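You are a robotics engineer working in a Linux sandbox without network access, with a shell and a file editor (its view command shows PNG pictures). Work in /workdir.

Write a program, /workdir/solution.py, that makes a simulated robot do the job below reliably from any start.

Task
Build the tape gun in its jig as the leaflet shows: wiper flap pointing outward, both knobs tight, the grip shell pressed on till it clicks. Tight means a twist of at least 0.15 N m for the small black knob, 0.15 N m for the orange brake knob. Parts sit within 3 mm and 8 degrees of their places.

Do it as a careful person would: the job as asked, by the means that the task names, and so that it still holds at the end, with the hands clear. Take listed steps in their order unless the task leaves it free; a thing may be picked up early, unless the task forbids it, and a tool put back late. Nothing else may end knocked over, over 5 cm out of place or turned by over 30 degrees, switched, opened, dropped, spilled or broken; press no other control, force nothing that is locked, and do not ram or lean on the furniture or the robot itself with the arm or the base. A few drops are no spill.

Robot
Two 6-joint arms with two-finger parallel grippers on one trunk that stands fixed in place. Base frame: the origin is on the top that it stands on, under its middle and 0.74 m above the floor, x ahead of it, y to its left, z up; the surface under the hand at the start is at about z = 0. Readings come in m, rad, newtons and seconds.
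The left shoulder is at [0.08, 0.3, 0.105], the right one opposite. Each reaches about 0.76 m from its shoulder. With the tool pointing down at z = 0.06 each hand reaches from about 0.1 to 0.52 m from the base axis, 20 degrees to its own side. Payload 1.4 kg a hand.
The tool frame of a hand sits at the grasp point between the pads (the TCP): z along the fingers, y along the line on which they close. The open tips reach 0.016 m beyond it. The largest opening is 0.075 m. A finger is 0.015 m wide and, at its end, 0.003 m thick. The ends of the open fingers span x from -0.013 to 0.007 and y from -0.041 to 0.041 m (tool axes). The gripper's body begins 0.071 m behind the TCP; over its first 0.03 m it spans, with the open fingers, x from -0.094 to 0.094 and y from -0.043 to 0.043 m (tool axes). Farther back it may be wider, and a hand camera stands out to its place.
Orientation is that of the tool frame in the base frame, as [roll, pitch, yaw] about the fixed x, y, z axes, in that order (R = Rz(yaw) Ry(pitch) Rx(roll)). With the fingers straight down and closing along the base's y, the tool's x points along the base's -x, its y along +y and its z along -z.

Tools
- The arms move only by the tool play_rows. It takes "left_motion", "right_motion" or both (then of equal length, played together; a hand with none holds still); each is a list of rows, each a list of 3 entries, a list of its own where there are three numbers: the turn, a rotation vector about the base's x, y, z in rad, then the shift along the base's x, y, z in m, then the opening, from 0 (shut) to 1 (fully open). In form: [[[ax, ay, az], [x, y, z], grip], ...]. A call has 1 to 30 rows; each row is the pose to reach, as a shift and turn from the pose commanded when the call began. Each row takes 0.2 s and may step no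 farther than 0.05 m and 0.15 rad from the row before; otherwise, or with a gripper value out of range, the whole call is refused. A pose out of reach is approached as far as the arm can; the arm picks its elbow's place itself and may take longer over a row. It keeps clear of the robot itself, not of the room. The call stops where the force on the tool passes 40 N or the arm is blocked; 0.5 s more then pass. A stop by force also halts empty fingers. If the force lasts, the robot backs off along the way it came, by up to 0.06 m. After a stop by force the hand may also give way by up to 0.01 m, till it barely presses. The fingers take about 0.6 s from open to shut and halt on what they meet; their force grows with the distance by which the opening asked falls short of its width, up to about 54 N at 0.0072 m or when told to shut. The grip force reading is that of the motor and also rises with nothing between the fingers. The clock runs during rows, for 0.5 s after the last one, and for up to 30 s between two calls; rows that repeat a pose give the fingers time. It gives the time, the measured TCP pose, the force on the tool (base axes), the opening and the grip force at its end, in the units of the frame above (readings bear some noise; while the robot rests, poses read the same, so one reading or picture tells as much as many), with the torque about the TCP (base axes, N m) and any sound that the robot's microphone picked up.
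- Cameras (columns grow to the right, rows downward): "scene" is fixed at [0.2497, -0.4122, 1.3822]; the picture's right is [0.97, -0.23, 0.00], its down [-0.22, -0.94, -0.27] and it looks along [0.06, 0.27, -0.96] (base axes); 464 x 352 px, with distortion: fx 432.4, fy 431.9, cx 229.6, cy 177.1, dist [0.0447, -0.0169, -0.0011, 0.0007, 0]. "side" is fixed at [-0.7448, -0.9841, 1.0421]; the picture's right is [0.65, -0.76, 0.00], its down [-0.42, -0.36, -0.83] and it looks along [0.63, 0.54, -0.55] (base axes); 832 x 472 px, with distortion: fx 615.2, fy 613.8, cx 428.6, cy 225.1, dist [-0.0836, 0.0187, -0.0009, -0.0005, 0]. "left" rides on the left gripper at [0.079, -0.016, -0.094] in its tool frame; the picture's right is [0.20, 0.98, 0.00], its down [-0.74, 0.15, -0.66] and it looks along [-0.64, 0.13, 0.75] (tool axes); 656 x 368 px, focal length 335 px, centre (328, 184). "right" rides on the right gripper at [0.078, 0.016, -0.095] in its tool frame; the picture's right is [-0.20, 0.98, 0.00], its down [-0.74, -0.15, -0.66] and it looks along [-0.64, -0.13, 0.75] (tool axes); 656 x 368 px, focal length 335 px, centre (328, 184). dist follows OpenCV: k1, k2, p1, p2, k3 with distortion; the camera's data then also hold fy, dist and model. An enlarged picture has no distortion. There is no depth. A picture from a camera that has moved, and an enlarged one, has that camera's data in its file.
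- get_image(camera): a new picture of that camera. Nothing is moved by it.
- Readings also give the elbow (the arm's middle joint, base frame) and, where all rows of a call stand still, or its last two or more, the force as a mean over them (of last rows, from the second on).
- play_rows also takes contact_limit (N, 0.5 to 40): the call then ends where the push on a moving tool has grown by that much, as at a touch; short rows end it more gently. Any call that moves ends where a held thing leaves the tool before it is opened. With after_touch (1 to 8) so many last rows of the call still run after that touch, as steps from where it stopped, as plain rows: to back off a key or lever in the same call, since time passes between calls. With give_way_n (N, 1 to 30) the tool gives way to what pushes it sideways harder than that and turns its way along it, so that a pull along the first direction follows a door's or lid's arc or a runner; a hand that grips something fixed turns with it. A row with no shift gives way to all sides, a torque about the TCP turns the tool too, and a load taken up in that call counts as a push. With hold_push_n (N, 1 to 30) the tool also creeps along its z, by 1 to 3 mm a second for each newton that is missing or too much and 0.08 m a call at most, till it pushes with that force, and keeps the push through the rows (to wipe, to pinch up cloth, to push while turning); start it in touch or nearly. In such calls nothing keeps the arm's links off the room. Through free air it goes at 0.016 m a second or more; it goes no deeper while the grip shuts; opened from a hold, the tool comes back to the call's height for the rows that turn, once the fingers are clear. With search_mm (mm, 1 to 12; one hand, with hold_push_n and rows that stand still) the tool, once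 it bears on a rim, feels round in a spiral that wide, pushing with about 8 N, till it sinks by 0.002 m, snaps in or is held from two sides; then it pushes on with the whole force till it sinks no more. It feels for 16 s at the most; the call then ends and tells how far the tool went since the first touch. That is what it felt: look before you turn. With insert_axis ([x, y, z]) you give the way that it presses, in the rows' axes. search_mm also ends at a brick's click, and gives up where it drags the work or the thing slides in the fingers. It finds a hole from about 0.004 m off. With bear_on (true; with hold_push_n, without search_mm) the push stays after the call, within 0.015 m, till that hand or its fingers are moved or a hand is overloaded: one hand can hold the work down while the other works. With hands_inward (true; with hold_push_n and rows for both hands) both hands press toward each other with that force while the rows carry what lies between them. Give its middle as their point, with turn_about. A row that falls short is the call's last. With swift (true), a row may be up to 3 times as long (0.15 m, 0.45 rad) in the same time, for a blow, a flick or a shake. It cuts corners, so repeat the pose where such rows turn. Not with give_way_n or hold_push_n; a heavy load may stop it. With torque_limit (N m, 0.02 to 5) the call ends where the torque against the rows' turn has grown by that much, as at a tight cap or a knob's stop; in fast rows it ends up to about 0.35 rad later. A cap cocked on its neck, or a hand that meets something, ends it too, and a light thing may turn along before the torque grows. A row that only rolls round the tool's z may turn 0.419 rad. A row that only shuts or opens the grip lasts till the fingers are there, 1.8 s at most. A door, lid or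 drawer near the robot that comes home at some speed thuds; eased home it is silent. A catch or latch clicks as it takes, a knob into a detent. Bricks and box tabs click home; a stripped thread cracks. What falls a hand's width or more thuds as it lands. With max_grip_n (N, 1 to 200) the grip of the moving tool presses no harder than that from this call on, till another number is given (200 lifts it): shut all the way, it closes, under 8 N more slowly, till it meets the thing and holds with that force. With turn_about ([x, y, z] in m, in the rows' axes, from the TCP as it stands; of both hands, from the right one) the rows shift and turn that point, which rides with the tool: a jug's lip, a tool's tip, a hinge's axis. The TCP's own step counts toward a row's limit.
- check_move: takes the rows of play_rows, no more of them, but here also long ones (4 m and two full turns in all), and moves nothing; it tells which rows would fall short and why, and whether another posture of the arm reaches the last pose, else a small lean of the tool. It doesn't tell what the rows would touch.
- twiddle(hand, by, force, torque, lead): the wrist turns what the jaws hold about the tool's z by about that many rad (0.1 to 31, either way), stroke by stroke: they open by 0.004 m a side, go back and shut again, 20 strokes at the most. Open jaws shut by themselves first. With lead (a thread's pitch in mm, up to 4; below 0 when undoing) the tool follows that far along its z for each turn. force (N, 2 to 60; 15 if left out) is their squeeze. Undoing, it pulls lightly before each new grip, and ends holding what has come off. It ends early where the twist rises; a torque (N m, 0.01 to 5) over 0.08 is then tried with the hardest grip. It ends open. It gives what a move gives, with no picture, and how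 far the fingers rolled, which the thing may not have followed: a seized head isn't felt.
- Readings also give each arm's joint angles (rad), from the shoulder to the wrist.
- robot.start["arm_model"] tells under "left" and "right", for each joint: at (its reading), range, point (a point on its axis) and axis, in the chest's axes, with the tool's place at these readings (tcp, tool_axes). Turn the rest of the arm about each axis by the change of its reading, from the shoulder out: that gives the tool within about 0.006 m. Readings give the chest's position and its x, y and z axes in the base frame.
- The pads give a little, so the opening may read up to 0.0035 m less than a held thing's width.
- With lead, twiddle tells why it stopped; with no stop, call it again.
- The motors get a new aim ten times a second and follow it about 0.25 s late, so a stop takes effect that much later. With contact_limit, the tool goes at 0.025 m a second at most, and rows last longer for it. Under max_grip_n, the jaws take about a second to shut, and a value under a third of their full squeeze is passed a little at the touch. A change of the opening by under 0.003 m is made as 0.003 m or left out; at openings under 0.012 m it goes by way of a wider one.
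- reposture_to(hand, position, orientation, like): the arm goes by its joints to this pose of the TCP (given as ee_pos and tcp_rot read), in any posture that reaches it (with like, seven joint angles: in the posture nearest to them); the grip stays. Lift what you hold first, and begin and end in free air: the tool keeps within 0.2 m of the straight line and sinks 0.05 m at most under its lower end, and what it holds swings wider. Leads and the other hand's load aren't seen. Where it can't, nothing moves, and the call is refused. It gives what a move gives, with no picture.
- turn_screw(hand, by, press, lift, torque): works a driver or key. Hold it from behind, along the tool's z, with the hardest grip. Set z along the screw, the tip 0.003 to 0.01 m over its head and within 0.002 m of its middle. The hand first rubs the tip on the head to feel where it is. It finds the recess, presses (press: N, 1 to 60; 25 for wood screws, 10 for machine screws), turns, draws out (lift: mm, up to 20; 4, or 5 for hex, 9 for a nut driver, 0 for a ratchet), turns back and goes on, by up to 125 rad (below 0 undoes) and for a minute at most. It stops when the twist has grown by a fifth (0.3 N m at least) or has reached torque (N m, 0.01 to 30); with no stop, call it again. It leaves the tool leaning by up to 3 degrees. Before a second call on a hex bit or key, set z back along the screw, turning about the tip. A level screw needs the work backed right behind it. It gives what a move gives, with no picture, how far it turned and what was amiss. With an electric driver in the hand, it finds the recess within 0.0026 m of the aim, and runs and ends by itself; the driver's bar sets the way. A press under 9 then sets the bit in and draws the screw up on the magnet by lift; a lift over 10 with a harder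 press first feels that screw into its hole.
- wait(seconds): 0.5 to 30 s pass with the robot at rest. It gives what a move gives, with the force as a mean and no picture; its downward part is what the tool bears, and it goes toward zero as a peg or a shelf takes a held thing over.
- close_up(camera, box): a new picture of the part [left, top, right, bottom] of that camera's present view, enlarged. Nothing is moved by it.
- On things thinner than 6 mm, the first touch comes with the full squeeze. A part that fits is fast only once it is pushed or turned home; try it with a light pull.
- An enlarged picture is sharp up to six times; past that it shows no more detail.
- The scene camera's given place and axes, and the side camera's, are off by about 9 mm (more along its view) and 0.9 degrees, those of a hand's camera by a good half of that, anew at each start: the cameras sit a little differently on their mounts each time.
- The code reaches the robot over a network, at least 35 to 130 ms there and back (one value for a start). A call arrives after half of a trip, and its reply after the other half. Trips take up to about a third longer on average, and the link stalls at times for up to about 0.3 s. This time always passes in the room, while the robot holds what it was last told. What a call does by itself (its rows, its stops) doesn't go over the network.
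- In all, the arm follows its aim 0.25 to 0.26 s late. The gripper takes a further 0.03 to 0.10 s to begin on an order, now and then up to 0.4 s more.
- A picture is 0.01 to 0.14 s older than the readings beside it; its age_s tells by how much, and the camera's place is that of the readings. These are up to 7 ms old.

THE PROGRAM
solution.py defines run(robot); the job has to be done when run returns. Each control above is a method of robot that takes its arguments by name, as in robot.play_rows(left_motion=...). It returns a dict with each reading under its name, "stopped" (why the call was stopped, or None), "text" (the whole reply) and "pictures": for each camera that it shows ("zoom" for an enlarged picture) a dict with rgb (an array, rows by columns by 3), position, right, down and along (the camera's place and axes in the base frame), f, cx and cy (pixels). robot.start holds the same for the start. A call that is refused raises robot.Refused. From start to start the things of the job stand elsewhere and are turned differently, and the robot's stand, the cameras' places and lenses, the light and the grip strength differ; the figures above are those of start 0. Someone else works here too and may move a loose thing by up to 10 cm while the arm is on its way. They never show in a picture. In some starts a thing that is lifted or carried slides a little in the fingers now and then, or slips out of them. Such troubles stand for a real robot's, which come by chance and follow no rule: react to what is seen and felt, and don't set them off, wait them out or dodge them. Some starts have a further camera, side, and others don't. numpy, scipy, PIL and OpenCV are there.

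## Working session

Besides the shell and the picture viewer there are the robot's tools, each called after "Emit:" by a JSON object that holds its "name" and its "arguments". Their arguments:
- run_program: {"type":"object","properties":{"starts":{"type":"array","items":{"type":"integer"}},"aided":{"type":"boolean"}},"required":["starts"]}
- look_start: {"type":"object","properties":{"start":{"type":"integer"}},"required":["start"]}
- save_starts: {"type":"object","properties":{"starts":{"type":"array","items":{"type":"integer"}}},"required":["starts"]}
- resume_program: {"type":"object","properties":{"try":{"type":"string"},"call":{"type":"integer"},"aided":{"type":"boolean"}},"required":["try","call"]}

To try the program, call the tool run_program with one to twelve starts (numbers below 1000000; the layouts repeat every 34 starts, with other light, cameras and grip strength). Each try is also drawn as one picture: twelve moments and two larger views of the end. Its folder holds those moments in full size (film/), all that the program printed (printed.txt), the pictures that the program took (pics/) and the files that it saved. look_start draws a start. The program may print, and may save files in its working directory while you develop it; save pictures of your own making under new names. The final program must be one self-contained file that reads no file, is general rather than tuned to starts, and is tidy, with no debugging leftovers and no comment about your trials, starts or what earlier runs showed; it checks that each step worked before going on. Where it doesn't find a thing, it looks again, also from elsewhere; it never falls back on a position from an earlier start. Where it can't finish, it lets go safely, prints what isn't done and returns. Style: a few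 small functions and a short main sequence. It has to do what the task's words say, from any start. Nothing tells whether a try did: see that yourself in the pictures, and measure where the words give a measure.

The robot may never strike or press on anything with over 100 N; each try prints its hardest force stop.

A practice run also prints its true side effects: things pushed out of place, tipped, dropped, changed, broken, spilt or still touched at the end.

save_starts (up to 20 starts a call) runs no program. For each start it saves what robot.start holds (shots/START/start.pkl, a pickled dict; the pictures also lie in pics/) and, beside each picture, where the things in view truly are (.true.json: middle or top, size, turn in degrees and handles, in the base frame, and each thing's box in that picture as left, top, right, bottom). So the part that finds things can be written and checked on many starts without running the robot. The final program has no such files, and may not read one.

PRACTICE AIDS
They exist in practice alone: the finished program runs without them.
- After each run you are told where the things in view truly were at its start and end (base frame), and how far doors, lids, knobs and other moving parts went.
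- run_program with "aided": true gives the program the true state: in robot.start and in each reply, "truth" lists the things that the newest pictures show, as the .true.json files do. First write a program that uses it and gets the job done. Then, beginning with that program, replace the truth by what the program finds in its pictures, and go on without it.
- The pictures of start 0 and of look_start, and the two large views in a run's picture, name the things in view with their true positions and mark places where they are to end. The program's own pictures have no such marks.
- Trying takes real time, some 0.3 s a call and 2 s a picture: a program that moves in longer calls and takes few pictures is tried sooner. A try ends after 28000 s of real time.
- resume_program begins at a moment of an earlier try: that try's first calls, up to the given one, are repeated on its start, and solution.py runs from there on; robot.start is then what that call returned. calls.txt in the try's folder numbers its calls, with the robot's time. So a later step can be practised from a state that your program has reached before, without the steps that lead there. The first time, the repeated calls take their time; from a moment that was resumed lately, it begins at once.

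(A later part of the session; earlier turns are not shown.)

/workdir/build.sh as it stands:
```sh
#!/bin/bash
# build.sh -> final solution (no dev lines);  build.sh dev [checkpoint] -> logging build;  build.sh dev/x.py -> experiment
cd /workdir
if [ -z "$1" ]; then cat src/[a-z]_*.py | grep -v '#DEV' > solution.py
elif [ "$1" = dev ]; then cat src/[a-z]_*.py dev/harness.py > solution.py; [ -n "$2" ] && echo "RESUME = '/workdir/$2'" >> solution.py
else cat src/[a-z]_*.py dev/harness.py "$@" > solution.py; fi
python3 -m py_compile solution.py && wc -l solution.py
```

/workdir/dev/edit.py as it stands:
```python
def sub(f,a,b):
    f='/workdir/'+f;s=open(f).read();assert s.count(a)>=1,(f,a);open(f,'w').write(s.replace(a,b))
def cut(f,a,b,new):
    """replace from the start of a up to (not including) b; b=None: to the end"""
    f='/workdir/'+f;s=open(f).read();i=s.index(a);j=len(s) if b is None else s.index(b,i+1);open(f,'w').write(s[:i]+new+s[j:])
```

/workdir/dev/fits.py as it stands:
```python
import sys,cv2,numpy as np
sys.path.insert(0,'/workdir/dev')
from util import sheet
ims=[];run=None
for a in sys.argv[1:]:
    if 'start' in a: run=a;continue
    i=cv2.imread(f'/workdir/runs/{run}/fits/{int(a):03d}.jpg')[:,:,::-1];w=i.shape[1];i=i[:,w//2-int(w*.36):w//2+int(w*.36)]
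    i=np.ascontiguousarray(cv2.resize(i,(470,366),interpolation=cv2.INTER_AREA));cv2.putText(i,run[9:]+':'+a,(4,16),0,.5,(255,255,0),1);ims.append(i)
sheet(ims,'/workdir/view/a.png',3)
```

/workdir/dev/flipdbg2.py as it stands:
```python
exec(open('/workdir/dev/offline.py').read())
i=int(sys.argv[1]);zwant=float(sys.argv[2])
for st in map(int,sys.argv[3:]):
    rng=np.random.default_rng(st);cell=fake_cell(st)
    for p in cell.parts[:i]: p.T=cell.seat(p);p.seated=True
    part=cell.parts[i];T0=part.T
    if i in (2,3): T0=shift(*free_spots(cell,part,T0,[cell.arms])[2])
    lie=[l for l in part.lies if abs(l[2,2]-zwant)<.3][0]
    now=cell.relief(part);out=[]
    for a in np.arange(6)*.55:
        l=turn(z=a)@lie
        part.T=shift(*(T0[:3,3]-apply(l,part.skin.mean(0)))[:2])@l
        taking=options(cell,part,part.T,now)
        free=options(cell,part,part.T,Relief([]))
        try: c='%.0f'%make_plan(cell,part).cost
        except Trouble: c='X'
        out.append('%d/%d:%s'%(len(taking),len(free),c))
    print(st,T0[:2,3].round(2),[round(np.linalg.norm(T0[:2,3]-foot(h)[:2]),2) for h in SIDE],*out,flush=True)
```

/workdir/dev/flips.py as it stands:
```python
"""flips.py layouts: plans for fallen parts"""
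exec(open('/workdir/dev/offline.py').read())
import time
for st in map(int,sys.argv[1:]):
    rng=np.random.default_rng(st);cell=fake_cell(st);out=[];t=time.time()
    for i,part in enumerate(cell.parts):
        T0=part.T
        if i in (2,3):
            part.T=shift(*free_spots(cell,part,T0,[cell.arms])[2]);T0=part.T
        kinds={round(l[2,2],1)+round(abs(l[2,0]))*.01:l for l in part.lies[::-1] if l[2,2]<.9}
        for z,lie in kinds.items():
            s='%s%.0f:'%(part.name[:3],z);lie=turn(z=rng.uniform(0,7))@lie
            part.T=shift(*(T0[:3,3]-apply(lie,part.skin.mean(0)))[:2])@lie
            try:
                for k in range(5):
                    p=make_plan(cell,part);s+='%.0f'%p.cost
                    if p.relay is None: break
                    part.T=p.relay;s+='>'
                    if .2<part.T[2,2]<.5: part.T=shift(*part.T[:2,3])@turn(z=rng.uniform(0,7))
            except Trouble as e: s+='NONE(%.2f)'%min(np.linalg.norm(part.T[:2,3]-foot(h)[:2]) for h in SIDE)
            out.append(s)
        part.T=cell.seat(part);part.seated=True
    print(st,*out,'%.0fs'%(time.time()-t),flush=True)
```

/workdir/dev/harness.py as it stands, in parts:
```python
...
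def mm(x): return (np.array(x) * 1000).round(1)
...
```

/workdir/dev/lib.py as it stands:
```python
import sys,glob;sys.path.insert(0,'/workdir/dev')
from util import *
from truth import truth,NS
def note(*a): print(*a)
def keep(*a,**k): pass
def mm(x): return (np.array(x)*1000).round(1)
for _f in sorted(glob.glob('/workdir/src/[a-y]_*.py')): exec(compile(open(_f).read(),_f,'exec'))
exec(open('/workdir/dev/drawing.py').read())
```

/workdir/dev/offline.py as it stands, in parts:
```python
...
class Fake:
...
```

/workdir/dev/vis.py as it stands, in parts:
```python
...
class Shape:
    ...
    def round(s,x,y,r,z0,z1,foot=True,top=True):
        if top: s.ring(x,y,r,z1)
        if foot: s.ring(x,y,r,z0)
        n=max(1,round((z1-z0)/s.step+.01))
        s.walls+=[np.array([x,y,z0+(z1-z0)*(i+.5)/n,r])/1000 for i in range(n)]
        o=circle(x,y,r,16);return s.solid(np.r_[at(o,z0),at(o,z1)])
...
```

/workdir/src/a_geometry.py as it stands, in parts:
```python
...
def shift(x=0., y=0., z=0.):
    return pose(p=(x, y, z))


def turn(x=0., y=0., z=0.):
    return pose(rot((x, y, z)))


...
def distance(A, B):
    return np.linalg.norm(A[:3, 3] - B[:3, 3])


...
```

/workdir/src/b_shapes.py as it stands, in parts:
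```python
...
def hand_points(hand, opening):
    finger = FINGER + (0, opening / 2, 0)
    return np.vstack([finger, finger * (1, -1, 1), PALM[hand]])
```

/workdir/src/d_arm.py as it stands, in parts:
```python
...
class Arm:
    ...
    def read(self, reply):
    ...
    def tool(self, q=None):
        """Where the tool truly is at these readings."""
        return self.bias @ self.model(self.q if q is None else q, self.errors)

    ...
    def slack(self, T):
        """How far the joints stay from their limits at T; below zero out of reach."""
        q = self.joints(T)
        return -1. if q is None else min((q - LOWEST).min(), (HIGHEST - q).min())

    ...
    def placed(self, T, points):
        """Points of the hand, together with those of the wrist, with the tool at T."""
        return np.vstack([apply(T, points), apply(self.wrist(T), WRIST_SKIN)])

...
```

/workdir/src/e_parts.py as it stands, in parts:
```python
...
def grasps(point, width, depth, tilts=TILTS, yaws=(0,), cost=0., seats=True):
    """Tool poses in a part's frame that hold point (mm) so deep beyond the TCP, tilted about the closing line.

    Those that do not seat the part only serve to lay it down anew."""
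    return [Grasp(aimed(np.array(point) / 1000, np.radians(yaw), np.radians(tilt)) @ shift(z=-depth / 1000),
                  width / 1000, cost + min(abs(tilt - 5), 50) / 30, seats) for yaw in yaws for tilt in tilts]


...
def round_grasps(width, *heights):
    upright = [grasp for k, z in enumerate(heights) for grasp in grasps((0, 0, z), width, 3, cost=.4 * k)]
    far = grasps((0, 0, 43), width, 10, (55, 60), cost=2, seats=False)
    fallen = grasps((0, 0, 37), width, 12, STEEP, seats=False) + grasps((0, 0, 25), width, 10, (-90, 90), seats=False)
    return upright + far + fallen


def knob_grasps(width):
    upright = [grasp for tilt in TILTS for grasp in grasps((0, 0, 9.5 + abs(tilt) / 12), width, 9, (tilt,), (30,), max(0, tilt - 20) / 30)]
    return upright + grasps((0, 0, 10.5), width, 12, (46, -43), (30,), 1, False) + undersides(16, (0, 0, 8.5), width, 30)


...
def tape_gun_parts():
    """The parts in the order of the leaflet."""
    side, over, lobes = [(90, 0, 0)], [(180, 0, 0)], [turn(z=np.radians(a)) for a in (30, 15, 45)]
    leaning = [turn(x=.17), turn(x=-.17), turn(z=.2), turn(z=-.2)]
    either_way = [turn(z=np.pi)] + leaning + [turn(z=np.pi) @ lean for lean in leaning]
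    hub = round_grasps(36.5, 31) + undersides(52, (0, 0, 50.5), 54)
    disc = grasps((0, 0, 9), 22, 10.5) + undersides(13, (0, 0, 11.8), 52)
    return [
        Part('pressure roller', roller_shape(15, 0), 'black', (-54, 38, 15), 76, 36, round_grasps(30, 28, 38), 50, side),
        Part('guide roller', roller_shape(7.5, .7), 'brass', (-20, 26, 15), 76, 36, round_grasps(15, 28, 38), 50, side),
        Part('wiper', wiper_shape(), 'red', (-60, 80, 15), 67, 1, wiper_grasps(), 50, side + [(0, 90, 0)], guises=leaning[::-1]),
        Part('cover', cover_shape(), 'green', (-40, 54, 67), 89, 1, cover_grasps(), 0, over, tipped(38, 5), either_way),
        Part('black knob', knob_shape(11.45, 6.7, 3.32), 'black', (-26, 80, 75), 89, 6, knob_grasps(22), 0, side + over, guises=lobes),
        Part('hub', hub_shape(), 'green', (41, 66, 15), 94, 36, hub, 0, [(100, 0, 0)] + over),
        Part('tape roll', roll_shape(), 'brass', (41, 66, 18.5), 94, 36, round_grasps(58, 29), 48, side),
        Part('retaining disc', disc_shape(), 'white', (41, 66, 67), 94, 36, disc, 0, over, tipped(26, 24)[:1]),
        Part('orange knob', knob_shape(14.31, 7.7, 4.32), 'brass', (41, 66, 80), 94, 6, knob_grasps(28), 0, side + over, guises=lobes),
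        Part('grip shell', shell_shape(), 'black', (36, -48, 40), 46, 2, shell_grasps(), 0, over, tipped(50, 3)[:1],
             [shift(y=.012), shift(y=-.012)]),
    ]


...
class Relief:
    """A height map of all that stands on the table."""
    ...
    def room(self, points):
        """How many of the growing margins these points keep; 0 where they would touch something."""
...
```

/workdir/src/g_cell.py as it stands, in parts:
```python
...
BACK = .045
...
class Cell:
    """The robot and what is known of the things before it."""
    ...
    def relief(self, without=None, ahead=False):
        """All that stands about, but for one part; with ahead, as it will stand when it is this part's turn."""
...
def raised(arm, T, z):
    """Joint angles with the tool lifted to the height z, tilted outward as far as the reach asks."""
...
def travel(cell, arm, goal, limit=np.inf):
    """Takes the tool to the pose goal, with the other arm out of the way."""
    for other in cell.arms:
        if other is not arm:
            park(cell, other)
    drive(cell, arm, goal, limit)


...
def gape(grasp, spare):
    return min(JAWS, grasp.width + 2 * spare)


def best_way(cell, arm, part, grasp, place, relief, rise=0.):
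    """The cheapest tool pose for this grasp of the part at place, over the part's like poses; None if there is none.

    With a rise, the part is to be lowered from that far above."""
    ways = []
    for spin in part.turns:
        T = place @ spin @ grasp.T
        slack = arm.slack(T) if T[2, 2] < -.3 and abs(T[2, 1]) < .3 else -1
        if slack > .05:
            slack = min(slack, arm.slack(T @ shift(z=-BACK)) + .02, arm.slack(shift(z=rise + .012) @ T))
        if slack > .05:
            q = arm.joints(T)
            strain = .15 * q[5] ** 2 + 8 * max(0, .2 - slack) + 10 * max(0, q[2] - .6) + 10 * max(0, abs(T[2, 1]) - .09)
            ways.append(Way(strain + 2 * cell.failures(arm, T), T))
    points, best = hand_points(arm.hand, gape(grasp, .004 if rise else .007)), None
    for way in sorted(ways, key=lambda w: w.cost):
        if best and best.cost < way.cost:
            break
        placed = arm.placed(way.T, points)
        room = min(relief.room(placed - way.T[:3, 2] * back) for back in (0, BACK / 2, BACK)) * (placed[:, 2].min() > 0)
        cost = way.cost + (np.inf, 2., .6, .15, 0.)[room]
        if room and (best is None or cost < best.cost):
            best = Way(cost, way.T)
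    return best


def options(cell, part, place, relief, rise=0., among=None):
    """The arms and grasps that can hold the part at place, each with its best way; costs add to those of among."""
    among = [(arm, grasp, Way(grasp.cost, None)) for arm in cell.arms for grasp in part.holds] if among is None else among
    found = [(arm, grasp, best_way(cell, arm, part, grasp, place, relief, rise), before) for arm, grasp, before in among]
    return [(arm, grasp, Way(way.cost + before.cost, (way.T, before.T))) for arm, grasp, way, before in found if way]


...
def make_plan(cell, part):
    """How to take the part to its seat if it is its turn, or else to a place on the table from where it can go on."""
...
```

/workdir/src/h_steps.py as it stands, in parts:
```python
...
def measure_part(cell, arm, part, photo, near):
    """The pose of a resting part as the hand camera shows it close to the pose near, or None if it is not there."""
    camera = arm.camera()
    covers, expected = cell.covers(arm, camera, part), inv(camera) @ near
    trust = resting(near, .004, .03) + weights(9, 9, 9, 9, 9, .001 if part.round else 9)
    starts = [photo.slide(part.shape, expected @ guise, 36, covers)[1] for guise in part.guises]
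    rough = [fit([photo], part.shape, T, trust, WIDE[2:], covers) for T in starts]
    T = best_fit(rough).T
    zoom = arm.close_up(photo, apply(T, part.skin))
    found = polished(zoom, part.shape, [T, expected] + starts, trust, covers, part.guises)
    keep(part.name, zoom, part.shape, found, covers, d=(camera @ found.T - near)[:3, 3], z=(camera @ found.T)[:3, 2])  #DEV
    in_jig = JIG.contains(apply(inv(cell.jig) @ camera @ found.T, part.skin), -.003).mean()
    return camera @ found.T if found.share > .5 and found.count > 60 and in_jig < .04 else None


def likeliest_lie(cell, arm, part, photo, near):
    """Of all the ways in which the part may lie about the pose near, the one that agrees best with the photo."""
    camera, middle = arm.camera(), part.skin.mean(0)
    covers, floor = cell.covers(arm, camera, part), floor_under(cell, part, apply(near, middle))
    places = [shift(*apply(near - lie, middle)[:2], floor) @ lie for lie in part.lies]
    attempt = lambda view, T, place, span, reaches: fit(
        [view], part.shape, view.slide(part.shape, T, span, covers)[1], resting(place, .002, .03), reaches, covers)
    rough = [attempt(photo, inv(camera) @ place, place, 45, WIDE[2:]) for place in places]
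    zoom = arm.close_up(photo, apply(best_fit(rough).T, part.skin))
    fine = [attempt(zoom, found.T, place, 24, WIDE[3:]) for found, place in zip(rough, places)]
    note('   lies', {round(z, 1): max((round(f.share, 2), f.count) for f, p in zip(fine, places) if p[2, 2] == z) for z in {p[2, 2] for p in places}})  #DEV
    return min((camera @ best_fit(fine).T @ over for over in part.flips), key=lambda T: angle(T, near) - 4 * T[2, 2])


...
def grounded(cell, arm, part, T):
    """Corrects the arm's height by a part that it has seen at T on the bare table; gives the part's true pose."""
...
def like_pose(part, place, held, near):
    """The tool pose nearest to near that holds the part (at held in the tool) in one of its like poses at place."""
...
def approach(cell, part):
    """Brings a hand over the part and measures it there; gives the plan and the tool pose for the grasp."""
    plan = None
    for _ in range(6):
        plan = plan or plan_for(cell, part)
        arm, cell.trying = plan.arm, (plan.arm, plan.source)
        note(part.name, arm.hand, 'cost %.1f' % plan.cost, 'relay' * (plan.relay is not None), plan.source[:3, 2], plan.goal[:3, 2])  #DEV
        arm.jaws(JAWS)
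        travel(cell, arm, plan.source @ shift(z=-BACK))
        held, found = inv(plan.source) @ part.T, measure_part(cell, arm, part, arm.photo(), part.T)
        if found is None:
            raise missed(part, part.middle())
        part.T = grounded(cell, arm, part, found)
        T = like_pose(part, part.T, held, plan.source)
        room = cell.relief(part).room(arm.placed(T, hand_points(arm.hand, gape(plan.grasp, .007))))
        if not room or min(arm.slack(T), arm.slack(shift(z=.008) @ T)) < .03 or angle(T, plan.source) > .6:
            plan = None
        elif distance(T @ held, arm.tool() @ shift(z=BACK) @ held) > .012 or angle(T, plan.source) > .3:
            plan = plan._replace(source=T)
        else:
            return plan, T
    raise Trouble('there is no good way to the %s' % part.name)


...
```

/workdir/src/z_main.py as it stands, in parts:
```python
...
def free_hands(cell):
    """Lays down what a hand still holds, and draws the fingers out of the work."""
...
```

```bash
cd /workdir && sed -i 's/tipped(26, 24)/tipped(26, 26)/' src/e_parts.py && sed -i 's/if .2<part.T\[2,2\]<.5/if .25<part.T[2,2]<.5/' dev/flips.py && (python3 dev/flips.py 0 2 7 3 4 5 > /tmp/f1 & python3 dev/flips.py 6 8 9 10 11 12 > /tmp/f2; wait; cat /tmp/f1 /tmp/f2)
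```

```text
0 pre0:8>0 gui0:6>0 wip0:5>9>1 wip0:3>6>1 cov-1:10>2 bla-1:8>6>1 bla0:NONE(0.52) hub-1:6>4>0 hub-0:5>4>0 tap0:3>0 ret-1:6>1 ora-1:6>5>1 ora0:NONE(0.19) gri-1:NONE(0.47) 16s
2 pre0:3>0 gui0:NONE(0.44) wip0:5>4>1 wip0:3>4>1 cov-1:3>5>1 bla-1:6>3 bla0:9>6>1 hub-1:5>3>0 hub-0:3>0 tap0:8>0 ret-1:6>1 ora-1:10>4 ora0:14>12>0 gri-1:3>6>1 15s
7 pre0:6>0 gui0:5>1 wip0:4>9>1 wip0:3>4>1 cov-1:5>1 bla-1:6>5>1 bla0:7 hub-1:7>5>1 hub-0:8>4>1 tap0:4>1 ret-1:5>3 ora-1:12>7 ora0:NONE(0.45) gri-1:11>1 17s
3 pre0:5>0 gui0:4>0 wip0:4>4>1 wip0:9>2 cov-1:11>2 bla-1:16>10>1 bla0:7>7>1 hub-1:5>4>0 hub-0:4>3>0 tap0:4>0 ret-1:6>1 ora-1:11>5>0 ora0:9 gri-1:NONE(0.13) 15s
4 pre0:6>0 gui0:4>3>0 wip0:5>5>2 wip0:3>4>1 cov-1:3>5>1 bla-1:7>8>1 bla0:11>8>1 hub-1:5>3>0 hub-0:8>0 tap0:3 ret-1:6>1 ora-1:10>5>0 ora0:NONE(0.35) gri-1:7>1 19s
5 pre0:5>4>0 gui0:6>4>1 wip0:10>1 wip0:4>7>3 cov-1:3>7>3>1 bla-1:6>3 bla0:11>6>1 hub-1:5>3>0 hub-0:6>1 tap0:4>0 ret-1:8>3 ora-1:18>15>2 ora0:11>1 gri-1:5>1 24s
6 pre0:6>0 gui0:5>0 wip0:4>5>2 wip0:5>1 cov-1:3>7>2>1 bla-1:3>6>6>1 bla0:NONE(0.49) hub-1:5>3>0 hub-0:5>3>0 tap0:5>0 ret-1:9>1 ora-1:8>5>0 ora0:7>4>0 gri-1:5>1 20s
8 pre0:4>0 gui0:5>0 wip0:7>1 wip0:4>1 cov-1:3>6>1 bla-1:6>5>1 bla0:5>1 hub-1:5>3>0 hub-0:5>0 tap0:3>0 ret-1:5>1 ora-1:7>11>5>0 ora0:NONE(0.18) gri-1:5>2 15s
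9 pre0:7>1 gui0:5>0 wip0:8>1 wip0:4>5>1 cov-1:5>5>2>1 bla-1:7>7>1 bla0:5>1 hub-1:4>3>0 hub-0:5>3>0 tap0:3>0 ret-1:5>3 ora-1:5>4>0 ora0:4>0 gri-1:5>2>1 25s
10 pre0:2 gui0:NONE(0.29) wip0:5>4>1 wip0:3>5>1 cov-1:9>3>1 bla-1:10>5>1 bla0:13>7>1 hub-1:5>4>1 hub-0:4>1 tap0:4>1 ret-1:6>1 ora-1:6>3 ora0:5>1 gri-1:6>1 15s
11 pre0:9>1 gui0:4>0 wip0:9>1 wip0:4>6>1 cov-1:3>12>2 bla-1:11>6>1 bla0:NONE(0.52) hub-1:7>6>0 hub-0:NONE(0.55) tap0:4 ret-1:8>3 ora-1:12>7 ora0:6 gri-1:8>1 16s
12 pre0:3>0 gui0:NONE(0.69) wip0:5>5>4>1 wip0:3>4>1 cov-1:10>3 bla-1:9>12>1 bla0:15>9>1 hub-1:6>4>1 hub-0:4>3>1 tap0:4>1 ret-1:6>1 ora-1:5>5>1 ora0:5>5>1 gri-1:10>1 15s
```

```bash
cd /workdir && python3 - <<'E'
import sys;sys.path.insert(0,'dev')
from edit import *
f='src/e_parts.py'
sub(f,"(46, -43), (30,), 1, False)","(46, -43, 90, -90, 110, -110), (30,), 1, False)")
sub(f,"grasps((0, 0, 25), width, 10, (-90, 90), seats=False)\n    return upright","grasps((0, 0, 25), width, 11, (90, -90, 110, -110), seats=False)\n    return upright")
E
(python3 dev/flipdbg2.py 1 0 2 10 12; python3 dev/flipdbg2.py 9 -1 0 3 ) > /tmp/f1 & (python3 dev/flipdbg2.py 4 0 0 6 11; python3 dev/flipdbg2.py 8 0 0 7 4 8) > /tmp/f2; wait; cat /tmp/f1 /tmp/f2 | sed 's/np.float64//g'
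```

```text
2 [ 0.52 -0.3 ] [(0.76), (0.46)] 4/4:5 4/6:4 3/4:5 1/2:4 3/4:4 5/6:4
10 [0.13 0.02] [(0.29), (0.32)] 8/8:7 9/10:5 6/12:4 0/12:X 4/11:5 9/9:7
12 [0.74 0.45] [(0.69), (1.01)] 0/0:X 0/0:X 0/0:X 0/0:X 0/0:X 0/0:X
0 [ 0.5  -0.14] [(0.62), (0.46)] 7/7:5 4/7:4 0/4:X 2/3:4 2/3:3 3/3:7
3 [ 0.14 -0.4 ] [(0.71), (0.13)] 3/5:5 0/5:X 0/4:X 2/5:7 4/5:7 5/5:5
0 [ 0.51 -0.05] [(0.57), (0.51)] 2/4:5 0/1:X 3/5:8 1/3:8 1/2:8 1/2:7
6 [ 0.49 -0.05] [(0.55), (0.49)] 1/4:8 0/1:X 2/5:7 1/3:7 0/2:X 1/2:7
11 [0.53 0.06] [(0.53), (0.59)] 2/4:8 2/2:6 1/2:9 1/3:7 1/4:10 0/1:X
0 [ 0.17 -0.16] [(0.47), (0.18)] 4/7:6 4/8:7 6/9:6 6/11:7 2/7:7 2/4:5
7 [ 0.47 -0.11] [(0.57), (0.45)] 3/6:7 3/7:9 0/4:X 1/3:8 1/2:9 2/2:11
4 [ 0.39 -0.44] [(0.81), (0.36)] 5/6:7 2/3:7 3/3:6 3/3:7 5/5:7 7/7:5
8 [ 0.23 -0.27] [(0.6), (0.17)] 0/8:X 0/8:X 1/6:12 1/3:10 0/4:X 0/9:X
```

```bash
cd /workdir && cat dev/plans.py; (python3 dev/plans.py $(seq 0 16) > /tmp/f1 & python3 dev/plans.py $(seq 17 33) > /tmp/f2; wait; cat /tmp/f1 /tmp/f2 | cut -c1-200)
```

```text
exec(open('/workdir/dev/offline.py').read())
import time
for st in map(int,sys.argv[1:]):
    cell=fake_cell(st);out=[];t=time.time()
    for part in cell.parts:
        if abs(part.T[2,2])<.5 and st!=13: part.T[2,3]=.008
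    for i,part in enumerate(cell.parts):
        s=''
        for o in cell.parts[i+1:]:
            if hemmed_in(cell,o):
                try: p=make_plan(cell,o);o.T=p.relay;s+='[%s %.1f]'%(o.name,p.cost)
                except Trouble: s+='[%s NONE]'%o.name
        try:
            for k in range(4):
                p=make_plan(cell,part);s+='%s%.1f'%(p.arm.hand[0],p.cost)
                if p.relay is None: break
                part.T=p.relay;s+='>'
        except Trouble as e: s+='NONE:'+part.name
        part.T=cell.seat(part);part.seated=True
        if 'knob' in part.name:
            try: arm,arc=knob_arc(cell,part);s+='(%s%d %.0f°)'%(arm.hand[0],len(arc),np.degrees(np.arccos(-arc[0][2,2])))
            except Trouble: s+='(NOARC)'
        out.append(s)
    print(st,' '.join(out),'%.0fs'%(time.time()-t),flush=True)
0 l0.8 r0.4 l1.2 r1.5 r1.2(r31 0°) r0.4 r0.4 r1.3 l0.7(r24 10°) r1.1 6s
1 l0.5 l0.3 r1.3 l2.8>l1.2 l1.1(l31 0°) l0.4 r1.4 r2.6 l0.5(l25 10°) r0.9 8s
2 l2.2 r0.3 r0.9 r1.2 r0.8(r31 0°) r1.0 r1.1 r0.8 r2.0(r31 0°) r1.5 4s
3 l1.5 r2.3 l2.0>r0.8 r1.5 r0.9(r31 0°) r0.2 r0.3 r0.8 r0.5(r31 10°) r3.6 7s
4 r0.5 r0.3 r0.9 r1.5 r0.8(r31 0°) r0.5 r3.7 r1.0 r0.3(r28 10°) r4.6>r1.0 8s
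5 l0.5 l0.3 l2.5>r1.3 l2.8>l1.1 l1.1(l31 0°) l0.5 r1.4 l2.5 l0.6(l25 10°) r0.9 10s
6 r0.4 r1.5 r4.4>r5.8>r0.9 r1.5 r1.3(r31 0°) r0.3 r0.3 r1.5 l1.5(r28 10°) r1.0 7s
7 l0.3 r0.4 l1.7 r2.6 l0.8(r26 10°) r2.1 r0.7 l2.5 r1.4(r21 20°) r0.9 5s
8 r1.0 r3.5 l2.5>r0.8 r1.1 r0.8(r31 0°) r0.2 r0.3 r0.8 r3.7(r31 10°) r1.8 9s
9 l0.3 l0.3 l0.9 l1.3 l2.5(l31 0°) l0.2 l0.3 l2.8 l0.4(l31 0°) l1.5 4s
10 l0.4 l0.3 l1.6 r3.4 r1.0(l31 0°) l0.2 r0.7 l2.5 r0.7(l26 10°) r1.0 7s
11 l0.3 l0.3 l2.8>r1.3 l2.8>l1.2 l1.1(l31 0°) l1.0 r1.9 l0.8 l0.4(l25 10°) r1.0 10s
12 l3.3 l5.4>l0.4 l1.3 l1.8 l2.2(l29 10°) l0.5 l1.0 l1.1 l0.7(l23 20°) r1.6 7s
13 l0.5 l0.4 l6.1>l6.6>l1.5 l2.8>l1.1 r1.3(l31 0°) l0.4 l0.4 l2.8 r1.4(l25 10°) r0.9 11s
14 l0.9 l0.3 l1.2 l2.8>l1.2 l0.8(l31 0°) r1.2 l0.3 r2.8 l0.7(l31 0°) l1.0 7s
15 r1.3 l0.3 l6.8>l1.1 l1.9 l2.0(l31 0°) l0.2 l0.7 l2.4 l1.3(l31 0°) r1.2 5s
16 r1.0 r1.9 r5.0>r6.1>r0.9 r1.4 l1.3(r31 0°) r0.4 r1.3 r2.3 r0.5(r24 10°) r1.2 8s
17 [grip shell 2.8]l1.0 r1.5 r1.5 r1.5 r1.1(r31 0°) r0.2 r0.3 r0.8 r0.3(r28 10°) r1.0 8s
18 l2.4 l1.2 l2.6>l1.0 l1.3 r3.8>l0.8(l31 0°) l0.2 r1.5>l0.3 l0.8 l0.3(l31 0°) l1.1 8s
19 l0.5 l0.3 l1.3 l1.9 l0.8(l31 0°) l0.2 l0.3 l2.9 l2.1(l31 0°) r1.3 5s
20 l0.5 l0.7 l2.3 l1.9 l2.5(l31 0°) l2.0 l2.4 l0.8 l0.3(l31 0°) r1.2 3s
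21 l1.4 l0.7 r0.9 r2.7 r1.3(r26 10°) r0.6 r0.7 r1.2 l0.7(r21 20°) r1.2 4s
22 l0.8 l0.7 l1.0 r4.0 l1.0(r26 10°) r0.6 l0.7 r1.2 r0.7(r21 20°) r1.0 3s
23 l1.2 r1.2 l1.0 l2.9>l1.2 l0.8(l31 0°) l0.2 r1.4 r3.8 l1.3(l25 10°) r4.5>r0.9 9s
24 l0.3 l0.9 r1.9 r2.6 r1.3(r26 10°) r0.6 r0.7 r2.2 r1.0(r21 20°) r1.0 4s
25 r0.7 r0.5 l1.2 r1.9 r1.2(r31 0°) r0.2 r0.3 r1.5 r1.4(r30 10°) r1.1 8s
26 l0.3 l1.2 l3.6 l2.8>l1.2 l1.5(l31 0°) r1.0 l0.7 r2.6 l1.0(l25 10°) l2.6 6s
27 l0.3 l0.7 r2.3>l0.9 l1.9 l1.3(l31 0°) l0.2 l2.1 l1.2 l1.3(l31 0°) r1.7 8s
28 l0.3 l0.7 l2.8>r1.2 r2.6 r0.8(r26 10°) r0.6 r0.7 r1.2 l2.8(r21 20°) r1.1 8s
29 l0.3 l0.3 l4.2 l2.8>l1.2 l0.8(l31 0°) l0.2 l1.4 l2.5 r1.3(l25 10°) r0.9 8s
30 l0.6 l0.3 l2.1 l1.3 l0.9(l31 0°) l0.2 l0.7 l2.5 l0.3(l31 0°) r2.4 4s
31 r0.4 r0.3 r0.8 r1.2 l1.4(r31 0°) r0.2 r0.3 r0.8 r0.3(r31 10°) r5.1>r1.1 8s
32 l0.4 r0.5 r1.2 r1.8 r0.8(l31 0°) l0.7 r0.3 r1.5 r0.6(r30 10°) r1.1 6s
33 r0.4 r1.1 r1.7 r1.2 r2.8(r31 0°) r0.2 r1.0 r0.8 r0.3(r31 0°) r1.3 6s
```

```bash
cd /workdir && cat dev/t.py; cat /tmp/rs | wc -w; grep -n "606\|605\|60[0-9]\]" runs/031_start138/log.txt | head; ls runs/031_start138/*.pkl
```

```text
exec(open('/workdir/dev/offline.py').read())
import time
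ims=[];sc={}
def note(*a):
    if a[0]=='found': sc[a[1]]=a[2]
    else: sc[a[0]]=a[1]
for run in (sys.argv[1:] or sorted(glob.glob('runs/025*'))):
    st=int(run.split('start')[1].strip('/'));sc={}
    ph,cell=load_scene(run);t=time.time();codes=colour_codes(ph.rgb)
    blank_robot(cell,ph,codes);find_fixtures(cell,ph,codes);blank_fixtures(cell,ph,codes,cell.parts);t1=time.time()
    find_parts(cell,ph,codes,cell.parts)
    tr=fake_cell(st)
    f=lambda A,B: None if A is None or B is None else (untwist(inv(A)@B)[[0,1,5]]*1000).round()
    print(st,'%.2f'%sc['jig'],sc.get('leaflet'),f(None if tr.leaflet is None else inv(tr.jig)@tr.leaflet,None if cell.leaflet is None else inv(cell.jig)@cell.leaflet),'%.0f %.0f s'%(t1-t,time.time()-t1),end=' | ')
    for p,q in zip(cell.parts,tr.parts):
        if p.T is None: print(p.name,'MISSING',end='; ');continue
        d=np.linalg.norm(apply(inv(cell.jig),p.middle())-apply(inv(tr.jig),q.middle()))*1000
        a=min(angle(inv(cell.jig)@p.T@s,inv(tr.jig)@q.T) for s in p.turns)
        print('%.2f %.0f%s'%(sc[p.name],d,' %s %.0f°'%(p.name,np.degrees(a)) if a>.14 and 'knob' not in p.name else ''),end='; ')
    print('left:',[(p.name[:9],round(float(s),2)) for p in cell.parts for s in [best_match(ph,codes,p.shape,p.colour,p.lies)[0]] if s>.35])
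28
268:[604]    shut 29.2 [-0.4 -0.2  0.1  1.6 -1.3  2.9] [ 0.3  0.  -0.7]
269:[606]    stopped: stopped in row 6 (right hand): the held thing left the tool; the commanded pose is now the measured one
270:[606] TROUBLE the grip shell slipped out of the fingers
runs/031_start138/ck_done_black_knob.pkl
runs/031_start138/ck_done_cover.pkl
runs/031_start138/ck_done_guide_roller.pkl
runs/031_start138/ck_done_hub.pkl
runs/031_start138/ck_done_orange_knob.pkl
runs/031_start138/ck_done_pressure_roller.pkl
runs/031_start138/ck_done_retaining_disc.pkl
runs/031_start138/ck_done_tape_roll.pkl
runs/031_start138/ck_done_wiper.pkl
runs/031_start138/ck_on_black_knob.pkl
runs/031_start138/ck_on_cover.pkl
runs/031_start138/ck_on_guide_roller.pkl
runs/031_start138/ck_on_hub.pkl
runs/031_start138/ck_on_orange_knob.pkl
runs/031_start138/ck_on_pressure_roller.pkl
runs/031_start138/ck_on_retaining_disc.pkl
runs/031_start138/ck_on_tape_roll.pkl
runs/031_start138/ck_on_wiper.pkl
runs/031_start138/ck_ready.pkl
runs/031_start138/scene1.pkl
runs/031_start138/scene10.pkl
runs/031_start138/scene11.pkl
runs/031_start138/scene12.pkl
runs/031_start138/scene13.pkl
runs/031_start138/scene14.pkl
runs/031_start138/scene15.pkl
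runs/031_start138/scene16.pkl
runs/031_start138/scene17.pkl
runs/031_start138/scene18.pkl
runs/031_start138/scene19.pkl
runs/031_start138/scene2.pkl
runs/031_start138/scene20.pkl
runs/031_start138/scene21.pkl
runs/031_start138/scene22.pkl
runs/031_start138/scene23.pkl
runs/031_start138/scene24.pkl
runs/031_start138/scene25.pkl
runs/031_start138/scene26.pkl
runs/031_start138/scene27.pkl
runs/031_start138/scene28.pkl
runs/031_start138/scene29.pkl
runs/031_start138/scene3.pkl
runs/031_start138/scene30.pkl
runs/031_start138/scene31.pkl
runs/031_start138/scene32.pkl
runs/031_start138/scene33.pkl
runs/031_start138/scene34.pkl
runs/031_start138/scene35.pkl
runs/031_start138/scene36.pkl
runs/031_start138/scene37.pkl
runs/031_start138/scene38.pkl
runs/031_start138/scene39.pkl
runs/031_start138/scene4.pkl
runs/031_start138/scene40.pkl
runs/031_start138/scene5.pkl
runs/031_start138/scene6.pkl
runs/031_start138/scene7.pkl
runs/031_start138/scene8.pkl
runs/031_start138/scene9.pkl
```

```bash
cd /workdir && cat > dev/x_138.py <<'E'
RESUME='/workdir/runs/031_start138/ck_done_orange_knob.pkl'
_resumed=resumed
def resumed(cell,todo):
    todo=_resumed(cell,todo)
    for a in cell.arms: a.aim=a.q;a.parked=False
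    cell.arms[1].grip=0.
    todo[0].T=None;todo[0].upset=True;_state['n']=606
    free_hands(cell)
    return todo
E
./build.sh dev/x_138.py
```

```text
1923 solution.py
```

Emit:
{"name": "resume_program", "arguments": {"try": "031_start138", "call": 606, "aided": false}}

```text
start 138: the program ran to its end; ended at 1739 s after 280 calls; force stops 0; side effects: none; picture: runs/032_start138/film.png
truly, at the start (base frame, m): pressure roller middle [0.455, 0.1, 0.025], turned -100.0 degrees; guide roller middle [0.523, -0.301, 0.025], turned 2.0 degrees; tape wiper middle [0.49, -0.196, 0.025], turned 39.0 degrees; roller cover middle [0.413, -0.06, 0.02], turned -90.0 degrees; tape hub middle [0.539, -0.558, 0.026], turned -120.0 degrees; small tape roll middle [0.145, -0.512, 0.024], turned 98.0 degrees; retaining disc middle [0.261, -0.475, 0.007], turned 122.0 degrees; small black knob middle [0.321, 0.035, 0.008], turned -146.0 degrees; orange brake knob middle [0.218, -0.372, 0.008], turned 89.0 degrees; grip shell middle [0.508, -0.387, 0.008], turned -11.0 degrees; tape gun frame middle [0.344, -0.284, 0.053], turned 0.0 degrees
truly, at the end (base frame, m): pressure roller middle [0.29, -0.246, 0.04], turned -128.0 degrees; guide roller middle [0.324, -0.257, 0.04], turned -6.0 degrees; tape wiper middle [0.271, -0.203, 0.04], turned 0.0 degrees; roller cover middle [0.305, -0.229, 0.071], turned 0.0 degrees; tape hub middle [0.385, -0.218, 0.041], turned -110.0 degrees; small tape roll middle [0.385, -0.218, 0.042], turned 176.0 degrees; retaining disc middle [0.385, -0.217, 0.073], turned 171.0 degrees; small black knob middle [0.318, -0.204, 0.083], turned -163.0 degrees; orange brake knob middle [0.385, -0.218, 0.088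], turned 22.0 degrees; grip shell middle [0.52, -0.391, 0.008], turned 168.0 degrees; tape gun frame middle [0.344, -0.284, 0.053], turned 0.0 degrees
Trying anew, since no grasp takes the grip shell to its place.
Trying anew, since no grasp takes the grip shell to its place.
Trying anew, since no grasp takes the grip shell to its place.
Trying anew, since no grasp takes the grip shell to its place.
Trying anew, since no grasp takes the grip shell to its place.
Trying anew, since no grasp takes the grip shell to its place.
Trying anew, since no grasp takes the grip shell to its place.
Trying anew, since no grasp takes the grip shell to its place.
Trying anew, since no grasp takes the grip shell to its place.
Trying anew, since no grasp takes the grip shell to its place.
Trying anew, since no grasp takes the grip shell to its place.
Trying anew, since no grasp takes the grip shell to its place.
Stopped: the grip shell is not fitted. Not done: grip shell.
```

```bash
cd /workdir && head -30 runs/032_start138/log.txt | cut -c1-200; ls runs/032_start138/fits | head -5; python3 dev/fits.py 032_start138 2 4
```

```text
[620] found grip shell 0.87 [ 507.6 -389.1   15.5] -1.0
[623]    jig not seen 0.0 0
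[624]    lies {np.float64(1.0): (0.42, 620), np.float64(-1.0): (0.1, 284)}
[625]    fit 1 grip shell share 0.80 n 397 d [-0. -0. -0.] z [  10.5  -15.  -999.8]
[628]    jig not seen 0.0 0
[629]    lies {np.float64(1.0): (0.46, 636), np.float64(-1.0): (0.1, 283)}
[630]    fit 2 grip shell share 0.80 n 402 d [-0.2  0.   0.1] z [   9.3  -16.8 -999.8]
[630] TROUBLE no grasp takes the grip shell to its place
[646]    jig not seen 0.0 0
[647]    lies {np.float64(1.0): (0.42, 609), np.float64(-1.0): (0.09, 283)}
[648]    fit 3 grip shell share 0.81 n 388 d [-0.2 -0.   0.1] z [  11.   -14.2 -999.8]
[651]    jig not seen 0.0 0
[652]    lies {np.float64(1.0): (0.43, 602), np.float64(-1.0): (0.09, 275)}
[653]    fit 4 grip shell share 0.81 n 384 d [-0.  -0.1  0. ] z [  12.6  -12.8 -999.8]
[653] TROUBLE no grasp takes the grip shell to its place
[669]    jig not seen 0.0 0
[670]    lies {np.float64(1.0): (0.42, 634), np.float64(-1.0): (0.1, 282)}
[671]    fit 5 grip shell share 0.81 n 401 d [-0.2 -0.   0.1] z [   9.6  -15.9 -999.8]
[674]    jig not seen 0.0 0
[675]    lies {np.float64(1.0): (0.43, 632), np.float64(-1.0): (0.1, 276)}
[676]    fit 6 grip shell share 0.80 n 406 d [-0.1 -0.  -0. ] z [  11.2  -14.4 -999.8]
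[676] TROUBLE no grasp takes the grip shell to its place
[692]    jig not seen 0.0 0
[693]    lies {np.float64(1.0): (0.43, 631), np.float64(-1.0): (0.1, 282)}
[694]    fit 7 grip shell share 0.80 n 393 d [ 0.  -0.  -0.1] z [  13.9  -12.4 -999.8]
[697]    jig not seen 0.0 0
[698]    lies {np.float64(1.0): (0.43, 635), np.float64(-1.0): (0.09, 273)}
[699]    fit 8 grip shell share 0.80 n 401 d [-0.  -0.1 -0. ] z [  13.5  -13.4 -999.8]
[699] TROUBLE no grasp takes the grip shell to its place
[715]    jig not seen 0.0 0
001.jpg
001.pkl
002.jpg
002.pkl
003.jpg
```

View /workdir/view/a.png

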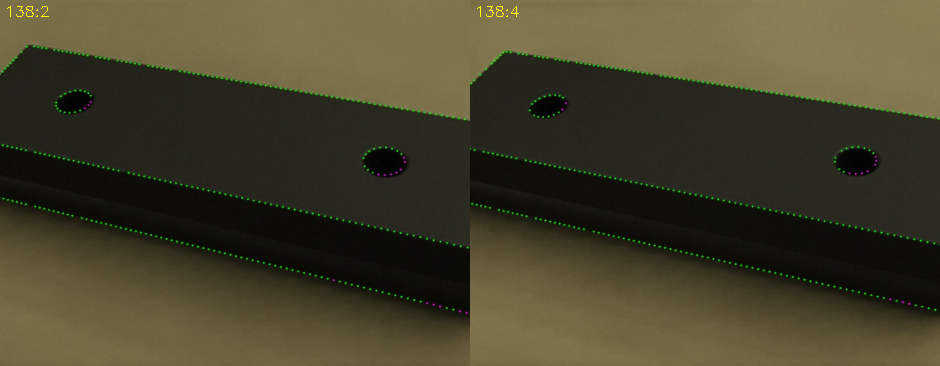

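```bash
cd /workdir && cat > dev/ck.py <<'E'
exec(open('/workdir/dev/offline.py').read())
def from_ck(path):
    st=int(path.split('start')[1].split('/')[0]);cell=Cell(Fake(st));d=pickle.load(open(path,'rb'));cell.__dict__.update(d['cell'])
    for p,(T,s) in zip(cell.parts,d['parts']): p.T,p.seated=T,s
    for a,v in zip(cell.arms,d['arms']): a.__dict__.update(v)
    return cell
E
cat > /tmp/a.py <<'E'
exec(open('/workdir/dev/ck.py').read())
cell=from_ck('runs/031_start138/ck_done_orange_knob.pkl');part=cell.parts[9]
print(cell.leaflet[:3,3],cell.jig[:3,3])
for dz in 0,-.002:
  part.T=shift(.5076,-.3891,.016+dz)@turn(z=np.radians(168))@turn(x=np.pi)
  now=cell.relief(part)
  print(len(options(cell,part,part.T,now)),len(options(cell,part,part.T,Relief([]))))
  arm=cell.arms[1]
  for g in part.holds[-6:]:
    for s in part.turns:
        T=part.T@s@g.T;pl=arm.placed(T,hand_points(arm.hand,gape(g,.007)))
        print(T[:3,2].round(2),round(arm.slack(T),2),round(arm.slack(T@shift(z=-BACK)),2),now.room(pl),mm(pl[:,2].min()))
  try: print(make_plan(cell,part).cost)
  except Trouble as e: print(e)
E
python3 /tmp/a.py
```

```text
[ 0.5877 -0.1945 -0.    ] [ 0.3334 -0.2879 -0.    ]
0 0
[ 0.15  0.7  -0.69] -0.14 -1.0 4 2.5
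[-0.15 -0.7  -0.69] -1.0 -1.0 3 2.5
[ 0.14  0.65 -0.74] -1.0 -1.0 4 1.8
[-0.14 -0.65 -0.74] -1.0 -1.0 1 1.8
[ 0.  0. -1.] 0.16 -0.04 4 4.0
[ 0.  0. -1.] 0.17 -0.02 4 4.0
[ 0.07  0.33 -0.94] 0.16 -0.05 4 2.1
[-0.07 -0.33 -0.94] 0.12 -0.11 4 2.1
[ 0.  0. -1.] 0.17 -0.02 4 4.0
[ 0.  0. -1.] 0.16 -0.04 4 4.0
[-0.07 -0.33 -0.94] 0.12 -0.11 4 2.1
[ 0.07  0.33 -0.94] 0.16 -0.05 4 2.1
no grasp takes the grip shell to its place
0 0
[ 0.15  0.7  -0.69] -0.13 -1.0 4 0.5
[-0.15 -0.7  -0.69] -1.0 -1.0 3 0.5
[ 0.14  0.65 -0.74] -1.0 -1.0 0 -0.2
[-0.14 -0.65 -0.74] -1.0 -1.0 0 -0.2
[ 0.  0. -1.] 0.17 -0.03 4 2.0
[ 0.  0. -1.] 0.18 -0.01 4 2.0
[ 0.07  0.33 -0.94] 0.16 -0.04 4 0.1
[-0.07 -0.33 -0.94] 0.13 -0.09 4 0.1
[ 0.  0. -1.] 0.18 -0.01 4 2.0
[ 0.  0. -1.] 0.17 -0.03 4 2.0
[-0.07 -0.33 -0.94] 0.13 -0.09 4 0.1
[ 0.07  0.33 -0.94] 0.16 -0.04 4 0.1
no grasp takes the grip shell to its place
```

```bash
cd /workdir && python3 - <<'E'
import sys;sys.path.insert(0,'dev')
from edit import *
f='src/h_steps.py'
sub(f,"    return camera @ found.T if found.share > .5 and found.count > 60 and in_jig < .04 else None","    return grounded(cell, arm, part, camera @ found.T) if found.share > .5 and found.count > 60 and in_jig < .04 else None")
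sub(f,"        part.T = grounded(cell, arm, part, found)\n        T = like_pose(part, part.T, held, plan.source)","        part.T, T = found, like_pose(part, found, held, plan.source)")
sub(f,"        travel(cell, arm, plan.source @ shift(z=-BACK))\n","        travel(cell, arm, arm.tool(raised(arm, plan.source @ shift(z=-BACK), 0)))\n")
sub(f,"distance(T @ held, arm.tool() @ shift(z=BACK) @ held) > .012","distance(T @ held, plan.source @ held) > .012")
sub(f,"{round(z, 1): max((round(f.share, 2), f.count) for f, p in zip(fine, places) if p[2, 2] == z) for z in {p[2, 2] for p in places}}","{z: max((round(f.share, 2), f.count) for f, p in zip(fine, places) if round(p[2, 2]) == z) for z in {round(p[2, 2]) for p in places}}")
f='src/g_cell.py'
sub(f,"""            slack = min(slack, arm.slack(T @ shift(z=-BACK)) + .02, arm.slack(shift(z=rise + .012) @ T))
""","""            near, far = (arm.slack(T @ shift(z=-back)) + .02 for back in (BACK / 2, BACK))
            slack = min(slack, near, far if rise else max(far, .051), arm.slack(shift(z=rise + .012) @ T))
""")
E
python3 /tmp/a.py | tail -1;  (python3 dev/plans.py $(seq 0 16) > /tmp/f3 & python3 dev/plans.py $(seq 17 33) > /tmp/f4; wait; diff <(cat /tmp/f1 /tmp/f2 | sed 's/ [0-9]*s$//') <(cat /tmp/f3 /tmp/f4| sed 's/ [0-9]*s$//') | grep '^[<>]')
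```

```text
4.316108240293564
< 15 r1.3 l0.3 l6.8>l1.1 l1.9 l2.0(l31 0°) l0.2 l0.7 l2.4 l1.3(l31 0°) r1.2
> 15 r1.3 l0.3 l6.8>l1.1 l1.9 l2.0(l31 0°) l0.2 l0.7 l2.0 l1.3(l31 0°) r1.2
< 23 l1.2 r1.2 l1.0 l2.9>l1.2 l0.8(l31 0°) l0.2 r1.4 r3.8 l1.3(l25 10°) r4.5>r0.9
> 23 l1.2 r1.2 l1.0 l2.9>l1.2 l0.8(l31 0°) l0.2 r1.4 r3.8 l1.3(l25 10°) r2.4
< 29 l0.3 l0.3 l4.2 l2.8>l1.2 l0.8(l31 0°) l0.2 l1.4 l2.5 r1.3(l25 10°) r0.9
> 29 l0.3 l0.3 r4.0 l2.8>l1.2 l0.8(l31 0°) l0.2 l1.4 l2.5 r1.3(l25 10°) r0.9
< 31 r0.4 r0.3 r0.8 r1.2 l1.4(r31 0°) r0.2 r0.3 r0.8 r0.3(r31 10°) r5.1>r1.1
> 31 r0.4 r0.3 r0.8 r1.2 l1.4(r31 0°) r0.2 r0.3 r0.8 r0.3(r31 10°) r4.0
```

```bash
cd /workdir && ./build.sh dev/x_138.py
```

```text
1923 solution.py
```

Emit:
{"name": "resume_program", "arguments": {"try": "031_start138", "call": 606, "aided": false}}

```text
start 138: the program ran to its end; ended at 1502 s after 100 calls; force stops 0; side effects: none; picture: runs/033_start138/film.png
truly, at the start (base frame, m): pressure roller middle [0.455, 0.1, 0.025], turned -100.0 degrees; guide roller middle [0.523, -0.301, 0.025], turned 2.0 degrees; tape wiper middle [0.49, -0.196, 0.025], turned 39.0 degrees; roller cover middle [0.413, -0.06, 0.02], turned -90.0 degrees; tape hub middle [0.539, -0.558, 0.026], turned -120.0 degrees; small tape roll middle [0.145, -0.512, 0.024], turned 98.0 degrees; retaining disc middle [0.261, -0.475, 0.007], turned 122.0 degrees; small black knob middle [0.321, 0.035, 0.008], turned -146.0 degrees; orange brake knob middle [0.218, -0.372, 0.008], turned 89.0 degrees; grip shell middle [0.508, -0.387, 0.008], turned -11.0 degrees; tape gun frame middle [0.344, -0.284, 0.053], turned 0.0 degrees
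truly, at the end (base frame, m): guide roller middle [0.325, -0.257, 0.04], turned -6.0 degrees; tape wiper middle [0.271, -0.203, 0.04], turned 0.0 degrees; roller cover middle [0.305, -0.229, 0.071], turned 0.0 degrees; small tape roll middle [0.385, -0.218, 0.042], turned 176.0 degrees; retaining disc middle [0.385, -0.217, 0.073], turned 171.0 degrees; small black knob middle [0.318, -0.204, 0.083], turned -163.0 degrees; orange brake knob middle [0.385, -0.218, 0.088], turned 22.0 degrees; grip shell middle [0.38, -0.332, 0.048], turned 0.0 degrees; tape gun frame middle [0.344, -0.284, 0.053], turned 0.0 degrees
The tape gun is built.
```

```bash
cd /workdir && cut -c1-170 runs/033_start138/log.txt
```

```text
[662]    fit 1 jig share 0.63 n 192 d [-0.3  0.7 -0. ]
[663]    fit 2 grip shell share 0.68 n 674 d [0.2 0.1 0.5] z [-82.5   2.8 996.6]
[663]    placed [ 0.3  1.5 83.7] 
[663] grip shell right cost 1.9  [ 0.0825 -0.0028 -0.9966] [-0. -0. -1.]
[667]    fit 3 grip shell share 0.88 n 570 d [ 1.  -0.6  0.6] z [-52.3  -3.3 998.6]
[672]    shut 29.8 [ 0.4 -1.4 -0.6  2.1  0.7 -3.3] [-0.9  0.1 -0.1]
[676]    fit 4 held share 0.73 n 506 d [ -1.1   0.2   1.3  23.7 -12.7   4.9]
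[676]    fit 5 jig share 0.73 n 94 d [ 0.4 -0.   0.3]
[676]    off [-0.  -1.8] tool [ -1.5   0.5  -6.   20.5 -11.4   5. ]
[679]    fit 6 held share 0.75 n 504 d [-0.  -0.1  0.1 -5.  -1.3 -3.6]
[679]    fit 7 jig share 0.66 n 103 d [-0.2 -0.   0.1]
[679]    off [-1.  -0.1] tool [-0.1 -1.  -0.1 -1.6 -1.3 -3. ]
[682]    fit 8 held share 0.75 n 505 d [ 0.2  0.1 -0.3  1.2  4.7  0.1]
[682]    fit 9 jig share 0.72 n 103 d [ 0.1 -0.3  0. ]
[682]    off [0.8 0.3] tool [ 0.2  0.8 -0.8  0.3  3.6 -2. ]
[683]    in [ 0.2 -0.3  1.9] [0.  0.5 2.2]
[687]    fit 10 jig share 0.72 n 91 d [ 0.   0.7 -0.2]
[688]    fit 11 grip shell share 0.88 n 543 d [ 0.5 -0.4  0.6] z [-18.8   5.6 999.8]
[688]    placed [ 0.7  1.6 19.9] 
[688] checkpoint on grip shell real 129
[691]    fit 12 jig share 0.67 n 152 d [-0.4 -1.2 -0.2]
[702]    heard snap
[702]    pressed 45.0 [  0.3   0.7   1.7   1.9 -45.6  -0.4] [-3.   0.6 26.3]
[703] checkpoint done grip shell real 172
```

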